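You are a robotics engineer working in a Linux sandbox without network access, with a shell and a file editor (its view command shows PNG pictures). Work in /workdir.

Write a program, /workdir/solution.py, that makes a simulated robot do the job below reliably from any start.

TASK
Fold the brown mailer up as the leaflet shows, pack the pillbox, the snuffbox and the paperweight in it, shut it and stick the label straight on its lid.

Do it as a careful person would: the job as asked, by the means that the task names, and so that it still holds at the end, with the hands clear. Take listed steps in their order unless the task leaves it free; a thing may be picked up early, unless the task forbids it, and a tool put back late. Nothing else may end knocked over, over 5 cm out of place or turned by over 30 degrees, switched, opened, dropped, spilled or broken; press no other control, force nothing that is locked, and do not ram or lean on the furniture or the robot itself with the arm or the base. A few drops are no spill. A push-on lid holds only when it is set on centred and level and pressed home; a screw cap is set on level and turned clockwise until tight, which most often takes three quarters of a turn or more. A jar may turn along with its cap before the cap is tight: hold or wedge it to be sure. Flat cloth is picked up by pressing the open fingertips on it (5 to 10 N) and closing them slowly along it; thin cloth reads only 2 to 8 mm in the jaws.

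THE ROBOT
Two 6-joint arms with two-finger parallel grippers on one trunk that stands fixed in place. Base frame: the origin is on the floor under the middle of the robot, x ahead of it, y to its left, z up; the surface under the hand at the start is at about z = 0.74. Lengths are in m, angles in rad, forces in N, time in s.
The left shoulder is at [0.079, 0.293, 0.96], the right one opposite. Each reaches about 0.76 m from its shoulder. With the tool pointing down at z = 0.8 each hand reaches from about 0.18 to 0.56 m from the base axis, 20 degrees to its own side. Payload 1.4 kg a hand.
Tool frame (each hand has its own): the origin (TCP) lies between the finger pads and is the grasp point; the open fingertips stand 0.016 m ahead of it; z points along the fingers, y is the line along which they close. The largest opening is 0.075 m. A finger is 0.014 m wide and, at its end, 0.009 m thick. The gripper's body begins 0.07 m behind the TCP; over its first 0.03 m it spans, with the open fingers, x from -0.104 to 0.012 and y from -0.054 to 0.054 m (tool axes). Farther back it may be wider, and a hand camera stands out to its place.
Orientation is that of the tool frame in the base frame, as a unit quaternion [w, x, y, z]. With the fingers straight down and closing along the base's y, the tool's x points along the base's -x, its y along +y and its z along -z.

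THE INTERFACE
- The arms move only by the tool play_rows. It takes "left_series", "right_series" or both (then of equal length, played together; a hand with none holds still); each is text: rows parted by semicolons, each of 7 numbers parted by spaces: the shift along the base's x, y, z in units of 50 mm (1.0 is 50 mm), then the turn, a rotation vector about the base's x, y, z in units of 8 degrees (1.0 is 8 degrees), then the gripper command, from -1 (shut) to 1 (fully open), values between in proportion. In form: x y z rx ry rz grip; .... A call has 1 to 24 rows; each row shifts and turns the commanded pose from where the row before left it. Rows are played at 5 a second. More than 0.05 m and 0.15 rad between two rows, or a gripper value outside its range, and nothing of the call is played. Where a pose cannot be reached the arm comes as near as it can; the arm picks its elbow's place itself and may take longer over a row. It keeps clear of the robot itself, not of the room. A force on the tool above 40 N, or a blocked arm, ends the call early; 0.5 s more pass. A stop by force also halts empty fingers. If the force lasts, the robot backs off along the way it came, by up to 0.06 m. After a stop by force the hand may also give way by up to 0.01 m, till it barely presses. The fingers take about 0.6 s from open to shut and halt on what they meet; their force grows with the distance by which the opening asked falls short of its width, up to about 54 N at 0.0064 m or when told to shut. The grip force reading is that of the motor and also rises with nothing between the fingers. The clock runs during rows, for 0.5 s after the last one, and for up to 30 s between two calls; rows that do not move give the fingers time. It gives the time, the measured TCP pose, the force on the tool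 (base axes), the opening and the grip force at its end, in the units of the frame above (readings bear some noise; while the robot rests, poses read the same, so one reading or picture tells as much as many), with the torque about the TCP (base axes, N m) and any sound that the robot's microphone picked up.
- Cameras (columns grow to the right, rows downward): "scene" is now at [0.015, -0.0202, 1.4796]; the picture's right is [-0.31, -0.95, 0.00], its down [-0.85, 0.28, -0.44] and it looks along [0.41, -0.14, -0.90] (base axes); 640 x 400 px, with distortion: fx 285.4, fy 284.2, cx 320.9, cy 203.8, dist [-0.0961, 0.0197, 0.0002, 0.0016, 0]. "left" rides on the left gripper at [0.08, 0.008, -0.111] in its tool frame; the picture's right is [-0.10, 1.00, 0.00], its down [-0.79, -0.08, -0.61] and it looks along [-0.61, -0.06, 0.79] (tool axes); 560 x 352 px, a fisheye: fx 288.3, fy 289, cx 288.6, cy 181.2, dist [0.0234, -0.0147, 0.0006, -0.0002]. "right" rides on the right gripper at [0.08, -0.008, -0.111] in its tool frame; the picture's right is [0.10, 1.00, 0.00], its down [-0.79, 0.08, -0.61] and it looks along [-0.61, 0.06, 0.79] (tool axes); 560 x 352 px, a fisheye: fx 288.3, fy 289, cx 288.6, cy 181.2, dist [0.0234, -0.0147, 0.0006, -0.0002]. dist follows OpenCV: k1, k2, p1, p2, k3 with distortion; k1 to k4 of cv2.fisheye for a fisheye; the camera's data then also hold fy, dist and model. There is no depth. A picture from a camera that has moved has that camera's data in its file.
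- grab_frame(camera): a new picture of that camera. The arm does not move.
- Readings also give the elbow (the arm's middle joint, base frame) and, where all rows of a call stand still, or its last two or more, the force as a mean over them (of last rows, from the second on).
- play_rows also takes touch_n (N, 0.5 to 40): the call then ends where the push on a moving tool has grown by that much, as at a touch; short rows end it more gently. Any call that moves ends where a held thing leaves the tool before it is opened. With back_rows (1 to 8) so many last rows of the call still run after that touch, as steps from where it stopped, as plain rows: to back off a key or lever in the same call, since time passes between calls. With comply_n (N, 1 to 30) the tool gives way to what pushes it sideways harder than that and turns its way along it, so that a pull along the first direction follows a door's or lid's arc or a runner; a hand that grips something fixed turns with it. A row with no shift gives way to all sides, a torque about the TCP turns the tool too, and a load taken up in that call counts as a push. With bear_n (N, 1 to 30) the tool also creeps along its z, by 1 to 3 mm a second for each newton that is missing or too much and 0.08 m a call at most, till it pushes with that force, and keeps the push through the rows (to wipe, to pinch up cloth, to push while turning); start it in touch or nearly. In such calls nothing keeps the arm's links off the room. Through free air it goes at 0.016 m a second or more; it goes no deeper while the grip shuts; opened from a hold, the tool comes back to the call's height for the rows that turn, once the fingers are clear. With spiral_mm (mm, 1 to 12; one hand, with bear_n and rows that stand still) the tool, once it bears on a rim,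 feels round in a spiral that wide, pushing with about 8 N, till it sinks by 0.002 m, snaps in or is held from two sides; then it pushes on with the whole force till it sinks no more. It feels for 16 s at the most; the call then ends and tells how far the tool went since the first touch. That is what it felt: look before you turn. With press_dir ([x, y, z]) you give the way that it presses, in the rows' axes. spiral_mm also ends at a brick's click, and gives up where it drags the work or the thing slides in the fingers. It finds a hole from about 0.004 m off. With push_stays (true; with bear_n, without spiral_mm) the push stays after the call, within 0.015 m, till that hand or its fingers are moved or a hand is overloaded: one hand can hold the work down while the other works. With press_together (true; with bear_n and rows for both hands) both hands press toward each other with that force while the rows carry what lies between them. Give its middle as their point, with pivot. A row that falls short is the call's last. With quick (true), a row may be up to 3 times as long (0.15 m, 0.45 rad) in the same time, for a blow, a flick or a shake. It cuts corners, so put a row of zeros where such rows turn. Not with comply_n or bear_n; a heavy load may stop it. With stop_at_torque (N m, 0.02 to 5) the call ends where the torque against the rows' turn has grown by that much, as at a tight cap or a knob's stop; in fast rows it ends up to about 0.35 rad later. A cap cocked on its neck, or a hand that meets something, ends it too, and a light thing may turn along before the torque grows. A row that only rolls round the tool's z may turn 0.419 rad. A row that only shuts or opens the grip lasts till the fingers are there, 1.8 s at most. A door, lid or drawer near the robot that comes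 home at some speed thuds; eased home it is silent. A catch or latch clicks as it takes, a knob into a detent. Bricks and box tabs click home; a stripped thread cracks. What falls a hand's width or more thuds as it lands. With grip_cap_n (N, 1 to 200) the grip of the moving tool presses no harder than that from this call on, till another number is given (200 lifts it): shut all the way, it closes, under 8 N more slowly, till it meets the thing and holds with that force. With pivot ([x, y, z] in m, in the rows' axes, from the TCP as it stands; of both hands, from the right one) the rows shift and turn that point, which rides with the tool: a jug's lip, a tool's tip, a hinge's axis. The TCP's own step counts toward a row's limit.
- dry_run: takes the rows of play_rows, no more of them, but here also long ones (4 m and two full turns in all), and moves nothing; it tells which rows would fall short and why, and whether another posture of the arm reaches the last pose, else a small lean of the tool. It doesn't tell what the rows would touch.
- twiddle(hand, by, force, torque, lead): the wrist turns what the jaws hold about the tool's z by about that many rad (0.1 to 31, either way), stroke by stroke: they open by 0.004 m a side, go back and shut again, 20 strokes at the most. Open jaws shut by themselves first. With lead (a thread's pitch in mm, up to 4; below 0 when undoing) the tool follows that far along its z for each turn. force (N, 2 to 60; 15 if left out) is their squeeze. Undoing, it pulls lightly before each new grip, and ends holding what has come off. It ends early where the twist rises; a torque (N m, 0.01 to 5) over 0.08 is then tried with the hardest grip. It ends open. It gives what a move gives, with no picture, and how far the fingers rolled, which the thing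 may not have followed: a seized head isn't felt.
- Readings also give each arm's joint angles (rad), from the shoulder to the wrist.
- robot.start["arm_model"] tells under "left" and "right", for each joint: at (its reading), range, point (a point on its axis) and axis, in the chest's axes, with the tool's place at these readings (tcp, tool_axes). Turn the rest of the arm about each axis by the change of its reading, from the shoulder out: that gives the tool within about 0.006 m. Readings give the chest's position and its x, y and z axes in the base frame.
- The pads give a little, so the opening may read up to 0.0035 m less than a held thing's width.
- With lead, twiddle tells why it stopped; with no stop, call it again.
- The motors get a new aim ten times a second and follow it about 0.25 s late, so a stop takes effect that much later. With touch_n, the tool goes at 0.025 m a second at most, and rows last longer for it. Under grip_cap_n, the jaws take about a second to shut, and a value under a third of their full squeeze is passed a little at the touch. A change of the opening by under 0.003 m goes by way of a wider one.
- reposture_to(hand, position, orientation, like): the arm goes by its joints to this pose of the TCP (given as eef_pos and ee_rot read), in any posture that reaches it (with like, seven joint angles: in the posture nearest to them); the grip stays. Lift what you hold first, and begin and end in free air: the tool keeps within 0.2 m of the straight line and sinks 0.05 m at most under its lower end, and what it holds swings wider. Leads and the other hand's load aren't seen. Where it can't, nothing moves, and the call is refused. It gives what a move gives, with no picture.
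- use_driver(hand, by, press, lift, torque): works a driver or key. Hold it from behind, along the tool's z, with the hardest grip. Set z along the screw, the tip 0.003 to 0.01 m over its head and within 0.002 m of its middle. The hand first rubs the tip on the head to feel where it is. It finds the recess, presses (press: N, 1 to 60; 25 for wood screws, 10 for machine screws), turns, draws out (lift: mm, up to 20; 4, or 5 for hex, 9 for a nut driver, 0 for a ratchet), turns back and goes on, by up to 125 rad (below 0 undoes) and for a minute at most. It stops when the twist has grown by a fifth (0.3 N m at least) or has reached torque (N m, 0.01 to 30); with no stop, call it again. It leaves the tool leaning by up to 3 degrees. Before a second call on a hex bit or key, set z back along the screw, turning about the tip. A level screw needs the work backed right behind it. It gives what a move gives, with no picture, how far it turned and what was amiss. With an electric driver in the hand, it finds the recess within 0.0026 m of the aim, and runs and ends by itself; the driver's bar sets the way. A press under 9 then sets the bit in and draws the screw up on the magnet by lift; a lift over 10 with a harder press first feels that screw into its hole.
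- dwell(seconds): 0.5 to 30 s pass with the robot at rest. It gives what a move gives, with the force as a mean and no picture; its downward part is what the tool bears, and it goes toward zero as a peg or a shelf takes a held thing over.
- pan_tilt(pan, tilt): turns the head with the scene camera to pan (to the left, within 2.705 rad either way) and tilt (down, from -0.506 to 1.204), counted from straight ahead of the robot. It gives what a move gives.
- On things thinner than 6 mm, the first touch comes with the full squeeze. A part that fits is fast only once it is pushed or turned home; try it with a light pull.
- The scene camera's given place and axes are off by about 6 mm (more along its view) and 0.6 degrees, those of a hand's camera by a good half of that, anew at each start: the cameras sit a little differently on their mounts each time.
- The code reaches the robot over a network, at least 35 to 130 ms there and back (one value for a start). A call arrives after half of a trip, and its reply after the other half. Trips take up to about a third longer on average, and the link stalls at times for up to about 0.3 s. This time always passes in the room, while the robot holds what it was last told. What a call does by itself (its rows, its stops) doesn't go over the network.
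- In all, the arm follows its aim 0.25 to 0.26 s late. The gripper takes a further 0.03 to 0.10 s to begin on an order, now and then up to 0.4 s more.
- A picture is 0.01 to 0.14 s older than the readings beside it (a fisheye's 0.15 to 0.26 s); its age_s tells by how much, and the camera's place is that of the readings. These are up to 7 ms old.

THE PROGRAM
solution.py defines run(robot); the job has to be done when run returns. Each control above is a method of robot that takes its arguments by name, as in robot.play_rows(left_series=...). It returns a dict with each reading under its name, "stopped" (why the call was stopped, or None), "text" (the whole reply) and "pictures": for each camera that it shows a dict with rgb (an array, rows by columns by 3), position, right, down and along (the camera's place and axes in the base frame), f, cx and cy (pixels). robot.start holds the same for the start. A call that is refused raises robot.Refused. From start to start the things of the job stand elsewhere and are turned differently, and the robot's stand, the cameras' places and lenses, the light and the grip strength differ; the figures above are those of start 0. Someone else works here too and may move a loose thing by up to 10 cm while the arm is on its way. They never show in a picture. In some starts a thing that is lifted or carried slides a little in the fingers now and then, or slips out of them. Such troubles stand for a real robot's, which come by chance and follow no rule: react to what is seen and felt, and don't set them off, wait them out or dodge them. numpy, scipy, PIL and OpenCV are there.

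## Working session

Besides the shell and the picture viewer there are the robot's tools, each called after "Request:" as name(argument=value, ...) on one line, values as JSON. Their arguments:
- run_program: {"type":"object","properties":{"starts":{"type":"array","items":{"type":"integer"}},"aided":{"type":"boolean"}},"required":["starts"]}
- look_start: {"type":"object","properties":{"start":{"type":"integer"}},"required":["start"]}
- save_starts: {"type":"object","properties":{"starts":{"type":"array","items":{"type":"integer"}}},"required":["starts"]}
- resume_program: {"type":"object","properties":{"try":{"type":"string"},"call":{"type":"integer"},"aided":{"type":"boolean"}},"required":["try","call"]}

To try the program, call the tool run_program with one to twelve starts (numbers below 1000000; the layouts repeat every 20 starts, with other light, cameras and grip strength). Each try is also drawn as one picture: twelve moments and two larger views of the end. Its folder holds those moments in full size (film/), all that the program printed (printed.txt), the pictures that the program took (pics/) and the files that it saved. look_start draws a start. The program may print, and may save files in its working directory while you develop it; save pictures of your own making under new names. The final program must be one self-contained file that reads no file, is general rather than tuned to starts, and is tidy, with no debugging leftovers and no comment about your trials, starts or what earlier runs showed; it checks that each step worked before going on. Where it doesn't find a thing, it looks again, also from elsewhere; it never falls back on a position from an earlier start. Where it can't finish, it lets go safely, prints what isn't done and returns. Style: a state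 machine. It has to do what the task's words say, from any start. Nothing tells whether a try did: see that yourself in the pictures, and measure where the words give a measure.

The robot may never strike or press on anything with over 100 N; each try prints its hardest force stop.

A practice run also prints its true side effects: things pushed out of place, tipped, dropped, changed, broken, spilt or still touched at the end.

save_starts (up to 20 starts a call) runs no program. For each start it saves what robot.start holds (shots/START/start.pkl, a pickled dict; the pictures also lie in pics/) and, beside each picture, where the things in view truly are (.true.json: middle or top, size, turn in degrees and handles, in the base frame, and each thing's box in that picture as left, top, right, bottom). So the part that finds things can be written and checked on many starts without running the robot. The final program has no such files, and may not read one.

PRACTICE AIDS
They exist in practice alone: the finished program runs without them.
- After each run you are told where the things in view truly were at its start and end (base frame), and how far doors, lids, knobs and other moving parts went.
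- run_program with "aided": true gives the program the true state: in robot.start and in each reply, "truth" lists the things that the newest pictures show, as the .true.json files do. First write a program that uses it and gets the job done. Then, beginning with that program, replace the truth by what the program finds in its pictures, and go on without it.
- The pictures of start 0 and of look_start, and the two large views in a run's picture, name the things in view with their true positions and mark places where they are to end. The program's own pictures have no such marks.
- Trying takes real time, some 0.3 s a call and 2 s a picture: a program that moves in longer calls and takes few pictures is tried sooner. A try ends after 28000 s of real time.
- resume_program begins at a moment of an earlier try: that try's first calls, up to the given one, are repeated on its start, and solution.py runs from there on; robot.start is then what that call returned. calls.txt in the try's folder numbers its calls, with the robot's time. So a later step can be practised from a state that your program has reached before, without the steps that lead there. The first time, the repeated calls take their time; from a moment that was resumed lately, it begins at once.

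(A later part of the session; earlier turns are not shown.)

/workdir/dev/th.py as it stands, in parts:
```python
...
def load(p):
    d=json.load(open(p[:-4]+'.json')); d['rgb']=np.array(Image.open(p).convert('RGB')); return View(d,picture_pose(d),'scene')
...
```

```bash
cd /workdir && cat src/h_lid.py
```

```text
# ------------------------------------------------------------------ the lid

WING_TOP = 151
STOPS = {'front': (-1, 48, (90, -22, 37)), 'back': (1, 30, (25, 10, 42))}
SQUARE_BACK, NEARLY_SHUT = 91, 22
TUCK_BENT, TUCK_WEDGED, GRIP_DEPTH = 35, 113, 24
PITCH_RANGE = (-50, 10)
TIGHTEST_WEDGE = (127, 30, 42)
# Each stop: the arguments of astride.
PRESS_HOME = [(70, 110, 16, 5), (72, 54, 16, 5), (79, 12, 24, 6), (90, -12, 24, 10)]


def drag_box(rig, box, goal):
    """Pinch the folded box by its front wall and slide it to the goal."""
    point, att, step = np.array([-WALL_U - 2, 10, 30]), (90, 0, 30), box.step_to(goal)
    first, last, above = Side(box, 'right'), Side(goal, 'right'), np.array([0, 28, 50])
    rig.approach('right', first.pose(point + 2 * above, att), 0.04, [first.pose(point, att)])
    rig.grip('right', 0)
    way = [Side(box.nudged(step * share), 'right').pose(point, att) for share in np.linspace(0, 1, 5)[1:]]
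    rig.move('right', way, 0.06, 20)
    rig.move('right', [last.leg(point, att, gap=20), last.leg(point + 1.5 * above, att)])


def block_box(rig, side):
    """Stand a fingertip against the front end of a side wall, so that the box cannot turn that way."""
    att = (0, -20, 35)
    point = np.array([-36, OUTER_V + CARD / 2 + side.reach(att, -EY) - 1, 28])
    legs = [side.pose(point + 12 * EY, att), side.pose(point, att)]
    rig.approach(side.hand, side.pose(point + (0, 50, 60), att), 0, legs)


def unblock_box(rig, side):
    rig.play({side.hand: let_up(rig, side.hand, side.vector((0, 60, 50)) * MM)})


def fold_wing(rig, side, back):
    """Pinch a wing of the upright lid and turn it far in, so that it springs back to square."""
    wall = Flap((WALL_U, WING_V, CARD / 2), EX, 108)
    wing, lean = Flap(wall.point(back), EY, 27, -EX), 48

    def leg(angle, gap=0, drawn=0):
        pose = side.pose(wing.point(angle), tilted(90 - angle, lean)) * Pose((0, 0, -drawn * MM))
        return Leg(pose, gap * MM, np.r_[0, 0, 0, 0.15 * side.sign * EZ * (angle > 100)])

    start = leg(0, 36, 50)
    rig.approach(side.hand, leg(0, 36, 90).pose, start.gap, [start, leg(0, 36)])
    rig.move(side.hand, [leg(0)])
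    rig.grip(side.hand, 0)
    rig.move(side.hand, [leg(angle) for angle in np.linspace(0, WING_TOP, 12)[1:]], spin=40)
    rig.robot.dwell(seconds=12)
    rig.move(side.hand, [leg(angle) for angle in np.linspace(WING_TOP, 92, 5)[1:]], spin=40)
    rig.move(side.hand, [leg(89, 24), leg(89, 24, 50)])


def fold_tuck(rig, mailer):
    """Pinch the tuck down to its hinge, set the lid upright by it if it leans, and bend the tuck forwards."""
    side, lean = mailer.side('right'), mailer['back'] + mailer['lid'] - 90
    lid = Flap(Flap((WALL_U, 35, CARD / 2), EX, LID_U - WALL_U).point(mailer['back']), EZ, LID_LENGTH, -EX)

    def leg(angle, gap, radius=8, give=0.0, lean=min(lean, 0)):
        point = Flap(lid.point(lean), EZ, radius, -EX).point(angle)
        return side.leg(point, (90, 0, 22, -angle), np.array([2.5, 0, -6]) * give, gap)

    start, over = (leg(lean + 8, 44, radius, lean=lean) for radius in (66, 8))
    rig.approach('right', start.pose.shifted(side.vector((-10, 40, 20)) * MM), start.gap, [start, over])
    rig.move('right', [leg(lean + 4, 0, lean=lean)], 0.02)
    rig.grip('right', 0)
    raising = [leg(angle + 4, 0, lean=angle) for angle in np.arange(0, lean, 10)[::-1]]
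    rig.move('right', raising + [leg(angle, 0, give=1) for angle in (20, 40, 60, 80)], spin=30)
    rig.robot.dwell(seconds=4)
    rig.move('right', [leg(60, 0, give=0.4), leg(45, 0)], spin=30)
    rig.grip('right', 0.03)
    rig.move('right', [leg(45, 30, 70)])


class Straddle:
    """The jaws astride the lid's front edge, with the back wall, the lid and the tuck at these angles."""

    def __init__(self, side, back, lid, tuck):
        self.hinge = Flap((WALL_U, 5, CARD / 2), EX, LID_U - WALL_U).point(back)
        self.edge = Flap(Flap(self.hinge, EX, LID_LENGTH).point(back + lid), EX, 50)
        self.side, self.lid, self.tuck = side, back + lid, back + lid + tuck

    def leg(self, behind, ahead, clear=0.0, push=(0, 0)):
        """One fingertip `behind` the edge and `clear` of the lid, the other `ahead` of it on the tuck.

        `push` is along u and z.
        """
        rear, front = self.edge.point(self.lid, -behind, CARD / 2 + clear), self.edge.point(self.tuck, ahead, CARD / 2)
        u, _, z = rear - front
        gap, pitch = np.hypot(u, z), np.clip(np.degrees(np.arctan2(-z, u)), *PITCH_RANGE)
        lever = gap / 2 * (sind(pitch) * EZ - cosd(pitch) * EX)
        pose = self.side.pose(front - lever if pitch > 0 else rear + lever, (90, 0, 42, pitch))
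        return Leg(pose, gap * MM, self.side.wrench((push[0], 0, push[1]), lever * (clear > 1)))


def feel_lid(rig, side):
    """By the fingertips astride the lid's edge: the angles of lid and tuck, and each tip's distance from the edge."""
    def bearing(point, hinge):
        u, _, z = point - hinge
        return np.degrees(np.arctan2(z, u) + CARD / 2 / np.hypot(u, z)) % 360, np.hypot(u, z)

    tip, hinge = rig.tip(side.hand), Straddle(side, SQUARE_BACK, 0, 0).hinge
    tips = [side.local(tip.apply(way * rig.opening(side.hand) / 2 * EY)) for way in (-1, 1)]
    front, rear = sorted(tips, key=lambda point: point[0])
    lid, radius = bearing(rear, hinge)
    tuck, ahead = bearing(front, Flap(hinge, EX, LID_LENGTH).point(lid))
    return lid - SQUARE_BACK, tuck - lid, LID_LENGTH - radius, ahead


def wedge_tuck(rig, mailer):
    """Press the tuck down, far from its hinge, till it and the lid are wedged in the jaws. Tells whether they are."""
    side, start = mailer.side('right'), np.array([mailer['back'], mailer['lid'], mailer['tuck']])
    lid = np.interp(mailer['back'] + mailer['lid'], (86, 104, 146), (6, 20, 50))
    goal, slope = np.array([SQUARE_BACK, lid, TUCK_WEDGED]), np.interp(lid, (6, 20, 50), (18, 32, 72))

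    def leg(share, ahead, clear, force, slope):
        push = force * sind(slope), -force * cosd(slope)
        return Straddle(side, *(start + share * (goal - start))).leg(GRIP_DEPTH, ahead, clear, push)

    first = leg(-0.15 * (mailer['lid'] > 25), 38, 7, 0, 0)
    legs = [first, leg(0.3, 40, 6, 3.4, slope - 12), leg(0.65, 39, 4, 5.6, slope), leg(1, 31, 2, 7.5, slope)]
    above = first.pose.shifted(side.vector((-8, 25, 45)) * MM)
    rig.approach('right', above, first.gap, [first.pose.shifted(0.016 * EZ)])
    rig.move('right', legs, 0.04)
    if rig.opening('right') > rig.row['right'].gap + 0.006:
        return False
    for _ in range(2):
        _, tuck, behind, ahead = feel_lid(rig, side)
        if 90 < tuck < TUCK_WEDGED - 1:
            narrower = np.radians(TUCK_WEDGED + 4 - tuck) * min(behind, ahead) * 0.85
            rig.grip('right', rig.row['right'].gap - np.clip(narrower, 3.2, 7) * MM)
    return feel_lid(rig, side)[1] > 105


def lower_lid(rig, box, wedge, goal, enough):
    """Carry the lid down with the tuck wedged against it, harder if need be. Tells whether it came far enough.

    A tuck that is bent too far would stay slack in the box, so the jaws then bear down less.
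    """
    side, (tuck, *tips) = Side(box, 'right'), wedge

    def leg(angle, share, more):
        usual = np.array([np.interp(angle, (20, 45, 68), parts) for parts in ((-1.6, -1.2, 0), (-7.5, -5, -5))])
        push = share * usual + more * np.array([-0.45, -0.89])
        return Straddle(side, SQUARE_BACK, angle, tuck).leg(*tips, 0, push)._replace(gap=None)

    for more in (0, 2.5, 5, 8):
        lid, bend = feel_lid(rig, side)[:2]
        if lid >= enough:
            return True
        angles = [goal] if more else np.linspace(lid + 5, goal, 3)
        rig.move('right', [leg(angle, np.interp(bend, (123, 140), (1, 0.5)), more) for angle in angles], 0.05)
    return feel_lid(rig, side)[0] >= enough


def astride(box, lid, tuck, ahead, down):
    """A leg that presses on the lid with one fingertip; the other is where a tuck at this angle would be."""
    return Straddle(Side(box, 'right'), SQUARE_BACK, lid, tuck).leg(GRIP_DEPTH, ahead, 0, (0, -down))


def leave_lid(rig):
    hand = rig.aimed('right')
    off, clear, away = (hand.shifted(up * EZ) for up in (0.008, 0.025, TABLE_Z + 0.185 - hand.p[2]))
    rig.move('right', [Leg(None, push=NO_PUSH), off, Leg(clear, OPENING), away])


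def stand_stop(rig, side, wall):
    """Stand the fingertips at the foot of the front or back wall, so that the box cannot slide that way."""
    way, w, att = STOPS[wall]
    foot = np.array([way * (WALL_U + CARD / 2 + side.reach(att, -way * EX) + 0.5), w, side.reach(att, -EZ)])
    hold_down(rig, side, foot, att, np.array([-2 * way, 0, -14]), above=(20 * way, 20, 60), near=(12 * way, 0, 8))


def close_lid(rig, mailer, locate):
    """Shut the lid with the right hand, while the left one first keeps the box from sliding and then watches it.

    `locate` finds the box, given its last pose and, for any pose, the angles that the hinges then seem to have.
    """
    def angles(box):
        return {'back': SQUARE_BACK, 'lid': feel_lid(rig, Side(box, 'right'))[0], 'tuck': wedge[0] + 6}

    with suppress(OutOfReach):
        stand_stop(rig, mailer.side('left'), 'back' if mailer['lid'] > 25 else 'front')
    wedged = wedge_tuck(rig, mailer)
    wedge = np.minimum(feel_lid(rig, mailer.side('right'))[1:], TIGHTEST_WEDGE)
    half_shut = wedged and all(lower_lid(rig, mailer.pose, wedge, *stage) for stage in ((22, 14), (46, 39)))
    rig.play({'left': let_up(rig, 'left', -0.08 * rig.aimed('left').R[:, 2])})
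    box = half_shut and locate(mailer.pose, angles)
    if box and lower_lid(rig, box, wedge, 69, 64):
        box = locate(box, angles) or box
        rig.move('right', [astride(box, *key) for key in PRESS_HOME], 0.05)
        rig.robot.dwell(seconds=6)
    else:
        rig.move('right', [Leg(None, OPENING, NO_PUSH)])
    leave_lid(rig)


def is_shut(mailer, gape=2.5):
    return mailer['back'] + mailer['lid'] > 180 - gape


def press_lid(rig, mailer):
    """Press home a lid whose tuck is inside the box, and squeeze the front wall upright against the tuck."""
    pressed, before, squeeze = (astride(mailer.pose, 90, *jaws, 10) for jaws in ((-10, 26), (35, 26), (104, 14)))
    touch = pressed.pose.shifted((8 + (LID_LENGTH - GRIP_DEPTH) * sind(mailer['back'] + mailer['lid'])) * MM * EZ)
    rig.approach('right', touch.shifted(0.04 * EZ), pressed.gap, [touch, pressed], 0.05)
    rig.move('right', [before, squeeze], 0.012, 15)
    rig.robot.dwell(seconds=12)
    rig.move('right', [before], 0.012, 15)
    leave_lid(rig)
```

```bash
cd /workdir && for d in runs/101_*; do echo "$(basename $d): $(grep -E '== (make_room)' $d/log.txt | head -1 | sed -E 's/.*real=[0-9]+://; s/[LR][FB]?[ewoti]=-?[0-9]+//g') | nudge: $(grep -E 'nudge_walls' $d/log.txt | awk -F'|' '{print $2}' | sed -E 's/[LR][FB]?[ewoti]=-?[0-9]+//g; s/tuck=-?[0-9]+//' | tail -1) | tuck: $(grep -E '== fold_tuck' $d/log.txt | sed -E 's/.*real=[0-9]+://; s/[LR][FB]?[ewoti]=-?[0-9]+//g; s/\|.*//' | head -2| tr '\n' ';') $(tail -1 $d/log.txt)"; done | sed 's/ \+/ /g' | cut -c1-330; grep -n "LET GO" -A6 runs/101_start189/log.txt | cut -c1-200 | head -20
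```

```text
101_start1007: B=152 lid=3 | (427.7 24.0 0.2) | nudge: F=91 B=91 lid=4 | tuck: F=89 B=85 lid=3 tuck=44 ; repeats {'clear the table': 2, 'slide the mailer into place': 3, 'roll in the right wall': 4, 'nudges': 2, 'rolls': 3, 'roll in the left wall': 5, 'shut the lid': 2}
101_start1019: B=153 | (415.2 -6.0 0.8) | nudge: F=89 B=91 lid=2 | tuck: F=89 B=86 lid=1 tuck=45 ; repeats {'clear the table': 3, 'slide the mailer into place': 2, 'raise the front wall': 2, 'roll in the right wall': 4, 'rolls': 2, 'roll in the left wall': 3, 'shut the lid': 2}
101_start181: | nudge: | tuck: repeats {'clear the table': 3, 'slide the mailer into place': 17}
101_start182: B=153 | (417.8 3.0 1.1) | nudge: F=88 B=90 lid=2 | tuck: F=89 B=84 lid=1 tuck=46 ; repeats {'clear the table': 3, 'slide the blank into place': 2, 'slide the mailer into place': 2, 'roll in the right wall': 4, 'rolls': 2, 'roll in the left wall': 3, 'shut the lid': 2}
101_start185: B=151 | (413.7 -9.0 -0.2) | nudge: F=87 B=89 lid=2 | tuck: F=89 B=85 lid=1 tuck=46 ; repeats {'clear the table': 4, 'slide the blank into place': 2, 'slide the mailer into place': 2, 'roll in the right wall': 4, 'rolls': 2, 'roll in the left wall': 3, 'shut the lid': 2}
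101_start186: B=143 lid=7 tuck=1 | (413.8 49.0 1.4) | nudge: F=87 B=90 lid=6 | tuck: F=89 B=83 lid=8 tuck=44 ; repeats {'clear the table': 2, 'slide the mailer into place': 3, 'roll in the right wall': 6, 'nudges': 2, 'rolls': 3, 'roll in the left wall': 3, 'shut the lid': 2}
101_start189: B=149 | (409.0 136.0 0.0) | nudge: F=87 B=87 | tuck: F=89 B=86 tuck=-1 ; F=89 B=84 lid=1 tuck=46 ; repeats {'clear the table': 3, 'slide the mailer into place': 2, 'roll in the right wall': 4, 'rolls': 2, 'roll in the left wall': 3, 'shut the lid': 2}
101_start190: B=150 | (410.3 -4.3 0.5) | nudge: F=88 B=89 lid=2 | tuck: F=88 B=91 lid=38 tuck=-11 ; F=88 B=91 lid=32 ; repeats {'clear the table': 3, 'slide the blank into place': 2, 'slide the mailer into place': 2, 'roll in the right wall': 4, 'rolls': 2, 'roll in the left wall': 3, 'shut the lid': 7, 'fold the tuck': 6}
101_start194: B=148 lid=1 | (415.7 121.0 -0.5) | nudge: F=87 B=87 | tuck: F=89 B=84 lid=1 tuck=46 ; repeats {'clear the table': 2, 'slide the mailer into place': 2, 'roll in the right wall': 4, 'rolls': 2, 'roll in the left wall': 3, 'pack the pillbox': 2, 'shut the lid': 2}
101_start196: B=149 lid=1 | (414.8 27.0 -0.1) | nudge: F=87 B=88 lid=2 | tuck: F=88 B=85 lid=1 tuck=46 ; repeats {'clear the table': 3, 'slide the mailer into place': 2, 'roll in the right wall': 4, 'rolls': 2, 'roll in the left wall': 3, 'shut the lid': 2}
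101_start197: B=149 | (409.8 45.3 1.1) | nudge: F=87 B=88 lid=2 | tuck: F=88 B=86 lid=1 tuck=46 ; repeats {'clear the table': 3, 'slide the blank into place': 2, 'slide the mailer into place': 2, 'roll in the right wall': 4, 'rolls': 2, 'roll in the left wall': 3, 'shut the lid': 2}
101_start198: B=149 lid=1 | (422.1 5.0 -0.6) | nudge: F=87 B=87 lid=2 | tuck: F=89 B=84 lid=1 tuck=47 ; repeats {'clear the table': 3, 'slide the mailer into place': 2, 'roll in the right wall': 4, 'rolls': 2, 'roll in the left wall': 3, 'shut the lid': 2}
402:LET GO le "solution.py", line 517, in approach
403-    rows = self.swing(hand, above, gap)
404-  File "solution.py", line 505, in swing
405-    rows += self.turn_joints(hand, stop, gap, rows[-1])
406-            ~~~~~~~~~~~~~~~~^^^^^^^^^^^^^^^^^^^^^^^^^^^
407-  File "solution.py", line 482, in turn_joints
408-    raise OutOfReach(f'the {hand} hand cannot reach {goal.p.round(3)}')
```

```bash
cd /workdir && cat src/g_sides.py
```

```text
# ------------------------------------------------------ ears and side walls

EAR_WAY = {'front': {-20: (42, 9, 8, 0.07, 0.5, -75, -20, 15, 0),
                     20: (41, 9, 9, 0.07, 0.7, -75, -20, 17, 0),
                     45: (39, 9, 10, 0.07, 0.6, -75, -18, 20, 0),
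                     90: (37, 6, 12, 0.08, 0.3, -75, -5, 22, 0),
                     125: (35, 8, 14, 0.08, 0.2, -80, 4, 26, 0),
                     160: (35, 9, 14, 0.09, 0.2, -80, 6, 27, 0)},
           'back': {-20: (42, 22, 13, 0.06, 0.5, -40, -28, 37, 0),
                    0: (40, 18, 13, 0.06, 0.5, -40, -28, 35, 0),
                    45: (37, 8, 13, 0.06, 0.4, -42, -35, 34, 0),
                    90: (35, 7, 14, 0.07, 0.2, -55, -38, 25, 0),
                    125: (35, 8, 15, 0.08, 0.2, -68, -36, 10, 0),
                    150: (35, 8, 15, 0.08, 0.2, -70, -36, 5, 0)}}
EAR_TOP, EAR_WALL = {'front': 134, 'back': 142}, {'front': 90, 'back': 80}


def fold_ears(rig, mailer, hand, walls, more):
    """Sweep one side's ears of these walls far into the box, so that they spring back to square."""
    side = mailer.side(hand)
    hold_down(rig, mailer.side(OTHER[hand]), (-3, 180, 3), tilted(108, 16), 18, 50)
    for wall in walls:
        flap, rest = ear_flap(wall, min(mailer[wall], EAR_WALL[wall])), min(mailer[f'{hand} {wall} ear'], 60)
        press_over(rig, side, flap, EAR_WAY[wall], rest, EAR_TOP[wall] + more, 5)
        rig.move(hand, [side.pose((-40, 190, 130), (-30, -10, 25))], 0.15)
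    rig.play({OTHER[hand]: let_up(rig, OTHER[hand], 0.09 * EZ)})


SIDE_U, ROLL_REACH = 3, 28
SIDE_FLAP = Flap((SIDE_U, OUTER_V, CARD / 2), EY, TIP_V + 2 - OUTER_V)
# Each stop: the strip's angle, how much its bending shortens it, the push towards its hinge, the hand's lean.
CREASE = [(3, 0, 5.3, -3), (8, 0.3, 5.3, -8), (14, 1, 5.3, -14), (21, 2.5, 5.3, -20), (29, 3.3, 5.3, -22),
          (34, 3.5, 5.3, -20)]
RAISE = [(7, 0.5, 3.5, 8), (12, 1, 4, 9), (18, 2, 4, 11), (25, 3, 3.5, 13), (33, 4, 2.8, 16), (42, 5, 2, 19),
         (52, 6, 1.2, 22), (64, 7, 0.6, 24), (76, 8, 0.4, 26), (88, 9, 0.4, 26), (100, 10, 0.4, 26)]
# Each stop: the arguments of roll_leg.
ROLL = [(22, 32, 29, 30, None, 0, 0), (45, 34, 31, 32, None, 0.5, 0), (65, 38, 33, 34, None, 1.5, 0),
        (82, 42, 34, 36, 12, 1.8, 0.6), (92, 52, 35, 36, 24, 2.5, 2), (92, 76, 35, 30, 8, 2.5, 5),
        (92, 95, 36, 22, 0, 2.5, 6), (92, 120, 37, 12, -1, 2.5, 5.5), (92, 145, 37, 4, -1, 2, 3),
        (92, 160, 37, 1, -1, 2, 2)]


def hold_floor(rig, mailer, hand):
    """Hold the floor down between the walls. The arm leans away from a lid that hangs over them."""
    lean = np.interp(mailer['back'] + mailer['lid'], (91, 99), (15, 21))
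    hold_down(rig, mailer.side(hand), (-1, 39, 3), (96, -lean, 29), 16, above=(0, 0, 90))


def leave_floor(rig, side):
    stops = [((-1, 55, 35), (96, -18, 32)), ((-10, 95, 100), (96, -15, 36)), ((-20, 190, 150), (70, -10, 25))]
    rig.move(side.hand, [Leg(None, push=NO_PUSH)] + [side.pose(*stop) for stop in stops], 0.15)


def crease_side(rig, side):
    """Lift a flat side strip by its cut edge, so that it keeps a kink and its edge stays off the table."""
    att, down = (0, -23, 0), -1.2 * EZ
    foot = SIDE_FLAP.point(0) * (1, 1, 0) + side.reach(att, -EY) * EY + (side.reach(att, -EZ) - 0.3) * EZ
    rig.play({side.hand: rig.swing(side.hand, side.pose(foot + (0, 15, 60), att), 0)})
    legs = [side.leg(foot + (0, 7, 10), att), side.leg(foot + 3 * EY, att, down),
            side.leg(foot - 2 * EY, att, down - 3 * EY)]
    stroke(rig, side.hand, legs + [side.leg(foot - EY, att, down + (rub, -4.5, 0)) for rub in (3, -3, 0)], 0.04)
    offset = side.local(rig.tip(side.hand).p) - SIDE_FLAP.point(0)
    legs = [side.leg(SIDE_FLAP.point(angle, SIDE_FLAP.radius - short) + offset, (0, -23, lean),
                     SIDE_FLAP.push(angle, 1.6 * min(1, angle / 20), bite)) for angle, short, bite, lean in CREASE]
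    stroke(rig, side.hand, legs)
    rig.robot.dwell(seconds=1.5)
    stroke(rig, side.hand, [legs[3]._replace(push=NO_PUSH), side.pose(SIDE_FLAP.point(12) + 16 * EY, att)], 0.08)


def strip_point(outer, bend, reach=TIP_V - INNER_V, behind=0.0):
    """A point by a side wall's inner panel, `reach` from its hinge, with the wall folded by these angles."""
    strip = Flap((SIDE_U, OUTER_V, CARD / 2), EY, TOP_V - OUTER_V)
    hinge = strip.point(outer) + (INNER_V - TOP_V) * strip.radial(outer + min(0.8 * bend, 92))
    return hinge + reach * strip.radial(outer + bend) - behind * strip.radial(outer + bend + 90)


def raise_side(rig, side, edge, lower):
    """Carry a side strip's kinked edge up on a fingertip till the wall nearly stands, and let it spring back.

    The fingertip meets the edge `lower` mm farther down than usual.
    """
    _, out, up = edge - SIDE_FLAP.hinge
    start = np.clip(np.degrees(np.arctan2(up, out)) - 5, RAISE[0][0], 40)
    keys = [[np.interp(start, next(zip(*RAISE)), part) for part in zip(*RAISE)]]
    keys += [key for key in RAISE if key[0] > start + 3]
    att, first = (0, -20, keys[0][3]), SIDE_FLAP.point(start, SIDE_FLAP.radius - keys[0][1])
    foot = first + (side.reach(att, -EY) - 1.5) * EY - 9 * EZ
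    foot[2] = max(foot[2] - lower, 3)
    rig.approach(side.hand, side.pose(foot + (0, 22, 35), att), 0, [side.pose(foot + (0, 12, 2), att)], 0.06)
    foot += (rig.aimed(side.hand).p - rig.tip(side.hand).p)[2] / MM * EZ
    stroke(rig, side.hand, [side.leg(foot + 8 * EY, att), side.leg(foot, att, -3.5 * EY)], 0.06)
    offset = side.local(rig.tip(side.hand).p) - first
    legs = [side.leg(SIDE_FLAP.point(angle, SIDE_FLAP.radius - short) + offset * (1, 1, 1 - angle / 130),
                     (0, -20 - max(0, angle - 46) / 5, lean),
                     SIDE_FLAP.push(angle, 1.6 * min(1, (angle - start + 2) / 14), bite))
            for angle, short, bite, lean in keys]
    stroke(rig, side.hand, legs)
    rig.robot.dwell(seconds=2)
    way_back = [leg._replace(push=NO_PUSH) for leg in legs[-2:-7:-1]]
    stroke(rig, side.hand, way_back + [way_back[-1].pose.shifted(side.vector((0, 8, -5)) * MM)], 0.1)


def roll_leg(side, outer, bend, back, lean, clear, inward, down):
    """The inner fingertip on the inner panel's back, the other one `clear` of the upright wall, or shut."""
    axes = side.box.R @ about(EX, -side.sign * lean) @ attitude(0, back, 180)
    point = strip_point(outer, bend, ROLL_REACH, 4.8)
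    gap = 0 if clear is None else max(0, (OUTER_V + CARD / 2 + clear - point[1]) / cosd(lean) - 3.3)
    shift = axes[:, 1] * side.sign * (gap / 2 + 3.3) + 3 * axes[:, 2]
    pose = Pose(side.pose(point, (0, 0, 0)).p + shift * MM, axes)
    return Leg(pose, gap * MM, side.wrench((0.4 * down, -inward, -down)))


def roll_side(rig, side, edge, again):
    """Roll a raised side strip over the ears and squeeze its tab along the floor into the slot."""
    legs = [roll_leg(side, *key) for key in ROLL[4 * again:]]
    first = legs[0].pose.shifted(side.vector((0, 25, -6) if again else (0, max(12, edge[1] - 160), 0)) * MM)
    rig.approach(side.hand, first * Pose((0, 0, -0.07)), 0.07 * again, [first])
    stroke(rig, side.hand, legs[:-2])
    rig.robot.dwell(seconds=4)
    stroke(rig, side.hand, legs[-2:])


def lock_side(rig, side):
    """Squeeze a rolled wall, and rock the hand so that the inner finger drives the tab down, till it clicks."""
    def leg(lean, down=0.0, twist=0.0, gap=0, z=26):
        plain = side.leg((SIDE_U, EAR_V + 0.5, z), (0, -35, lean), (0.2 * down, 0, -down), gap)
        return plain._replace(push=plain.push + np.r_[0, 0, 0, side.box.R @ EX * side.sign * twist])

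    rig.move(side.hand, [leg(0)])
    rig.grip(side.hand, 0)
    leave_floor(rig, Side(side.box, OTHER[side.hand]))
    for lean, twist in ((-3, 1.0), (-7, 1.6), (-12, 1.6), (-17, 1.6), (-21, 1.8)):
        if not rig.clicked:
            rig.move(side.hand, [leg(lean, 10, twist)])
    gap = 22 if rig.clicked else 70
    rig.grip(side.hand, 0, grip_cap_n=22)
    rig.move(side.hand, [leg(-3, 4)])
    rig.grip(side.hand, 0.016)
    rig.move(side.hand, [leg(0, gap=gap, z=30)], grip_cap_n=200)
    rig.move(side.hand, [side.leg((SIDE_U - 25, EAR_V, 100), (0, -33, 0))], 0.1)


def nudge_walls(rig, mailer, hand):
    """Push the front wall and pull the back wall upright, where the friction in their creases keeps them.

    A lid that is bent forwards is pulled less far, so that it stays clear of the hands.
    """
    side, att, upright = mailer.side(hand), (0, -20, 15), np.interp(mailer['lid'], (3, 6, 9, 15), (98, 95.5, 97.5, 101))
    front = np.array([-WALL_U - CARD / 2 - side.reach(att, EX), 60, 46])
    rig.approach(side.hand, side.pose(front + (-25, 10, 45), att), 0, [side.leg(front - 20 * EX, att)])
    stroke(rig, side.hand, [side.leg(front + 2 * EX, att, 3 * EX)], 0.03)
    stroke(rig, side.hand, [side.leg(front - 12 * EX, att)], 0.02)
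    hook, wing = (-10, -15, 42), Flap((WALL_U, 116, CARD / 2), EX, 108)
    behind, out = wing.point(mailer['back'], behind=22), 42 * EY
    way_round = [side.pose(point, hook) for point in ((0, 165, 125), behind + out, behind)]
    rig.move(side.hand, [side.pose(front + (-25, 30, 45), att)] + way_round, 0.15)
    stroke(rig, side.hand, [side.leg(wing.point(upright, behind=7), hook, -0.7 * EX)], 0.05)
    stroke(rig, side.hand, [side.leg(wing.point(84, behind=12), hook)], 0.025)
    rig.move(side.hand, [side.pose(wing.point(84, behind=12) + out, hook), side.pose((3, 220, 90), (0, -20, 20))], 0.15)
```

```bash
cd /workdir && python3 - <<'E'
import json,glob
for n in range(20):
    f=sorted(glob.glob(f'shots/{n}/pics/*scene*.true.json')) or sorted(glob.glob(f'shots/{n}/*scene*.true.json'))
    T=json.load(open(f[0]))
    T=T if isinstance(T,list) else T.get('things',T)
    print(n,[(t['name'],t['centre'],t.get('size'),t.get('yaw')) for t in T if 'leaf' in t['name'] or 'feeder' in t['name']])
E
sed -n 1,100p src/b_rig.py
```

```text
0 []
1 []
2 []
3 [('label feeder', [0.451, -0.465, 0.777], [0.12, 0.118, 0.075], -69.0)]
4 []
5 [('label feeder', [0.389, -0.436, 0.777], [0.12, 0.118, 0.075], -75.0)]
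6 []
7 []
8 []
9 []
10 [('label feeder', [0.353, -0.452, 0.777], [0.12, 0.118, 0.075], -80.0)]
11 []
12 [('label feeder', [0.288, -0.276, 0.777], [0.12, 0.118, 0.075], -125.0)]
13 []
14 []
15 []
16 [('label feeder', [0.388, -0.365, 0.777], [0.12, 0.118, 0.075], -68.0)]
17 []
18 []
19 []


# ------------------------------------------------------------------ motion

ROW_TIME = 0.2
ROWS_PER_CALL = 24
JOINT_STIFFNESS = np.array([80, 80, 80, 10, 14, 10.0])
JOINT_DRAG = np.array([0.004, 0.005, 0.004, 0.005, 0.005, 0.004])
MOST_LEAD = 0.22
NO_PUSH = np.zeros(6)
FEEDER_SIZE = np.array([120, 118, 75]) * MM

Leg = namedtuple('Leg', 'pose gap push', defaults=(None, None))
Row = namedtuple('Row', 'joints gap push')

OUT, UP, AWAY = (0, 60, 15), (0, 10, 70), (0, 90, 90)
DETOURS = [(None, None), (OUT, None), (None, OUT), (UP, None), (None, UP),
           (OUT, OUT), (UP, UP), (OUT, UP), (UP, OUT), (AWAY, AWAY)]


def series(steps):
    """Steps of the tool pose with gripper commands, in the form and units of the robot's rows."""
    units = np.repeat([0.05, np.radians(8), 1], [3, 3, 1])
    return '; '.join(' '.join(f'{number:.5f}' for number in step / units) for step in steps)


class Rig:
    """Moves the two hands through true poses and takes pictures with true camera poses.

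    The joints are soft, so a wanted push is turned into a command that lies beyond the wanted place.
    """

    def __init__(self, robot):
        self.robot = robot
        self.reply = robot.start
        self.arms = {hand: Arm(hand, robot.start) for hand in HANDS}
        self.row = {hand: Row(self.arms[hand].home, OPENING, NO_PUSH) for hand in HANDS}
        self.command = {hand: self.arms[hand].home for hand in HANDS}
        self.heading = {hand: np.zeros(6) for hand in HANDS}
        self.scene_error = Pose()
        self.feeder = None
        self.card = np.zeros((1, 3))
        self.clicked = False

    def joints(self, hand):
        arm = self.arms[hand]
        w, x, y, z = self.reply[hand + '_ee_rot']
        tip = Pose(self.reply[hand + '_eef_pos'], Rotation.from_quat([x, y, z, w]).as_matrix()) * TIP
        return arm.solve(tip, np.array(self.reply[hand + '_joint angles'])[JOINTS], true=False, margin=-0.1)[0]

    def tip(self, hand):
        """Where the fingertips are."""
        return self.arms[hand].true_pose(self.joints(hand))

    def aimed(self, hand):
        """Where the fingertips are meant to be."""
        return self.arms[hand].true_pose(self.row[hand].joints)

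    def opening(self, hand):
        return self.reply[hand + '_finger_gap']

    def room(self, hand, poses):
        """The least room (m) that a hand has at these poses, the label feeder included."""
        hull = self.feeder.local(np.vstack([pose.apply(np.vstack([HAND_HULL, finger_hull(0)])) for pose in poses]))
        return min((np.abs(hull) - FEEDER_SIZE / 2).max(axis=1).min(), *(self.arms[hand].room(pose) for pose in poses))

    def card_room(self, poses, gap):
        """How near a hand comes to the mailer at these poses."""
        return hand_distances(poses, gap, self.card).min()

    def line(self, hand, legs, speed=0.08, spin=35.0, after=None, least=1):
        """Rows along straight legs, each a Pose or a Leg."""
        arm, last, rows = self.arms[hand], after or self.row[hand], []
        here = arm.true_pose(last.joints)
        for leg in legs:
            goal, gap, push = leg if isinstance(leg, Leg) else Leg(leg)
            goal = goal or here
            gap = last.gap if gap is None else gap
            push = last.push if push is None else np.asarray(push, float)
            step, q = here.step_to(goal), last.joints
            seconds = max(np.linalg.norm(step[:3]) / speed, np.degrees(np.linalg.norm(step[3:])) / spin,
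                          np.linalg.norm(push[:3] - last.push[:3]) / 20)
            count = max(least, int(np.ceil(seconds / ROW_TIME - 1e-6)))
            for share in np.arange(1, count + 1) / count:
                q, miss = arm.solve(here.nudged(step * share), q)
                if miss > 0.002:
                    raise OutOfReach(f'the {hand} hand cannot reach {goal.p.round(3)}')
                rows.append(Row(q, last.gap + (gap - last.gap) * share, last.push + (push - last.push) * share))
            here, last = goal, rows[-1]
        return rows

    def together(self, legs, speed=0.08):
        """Rows for {hand: legs} in which the hands end each leg at the same time."""
        rows = {hand: [self.row[hand]] for hand in legs}
        for pair in zip(*legs.values()):
            count = max(len(self.line(hand, [leg], speed, after=rows[hand][-1])) for hand, leg in zip(legs, pair))
            for hand, leg in zip(legs, pair):
                rows[hand] += self.line(hand, [leg], speed, after=rows[hand][-1], least=count)
        return {hand: rows[hand][1:] for hand in legs}
```

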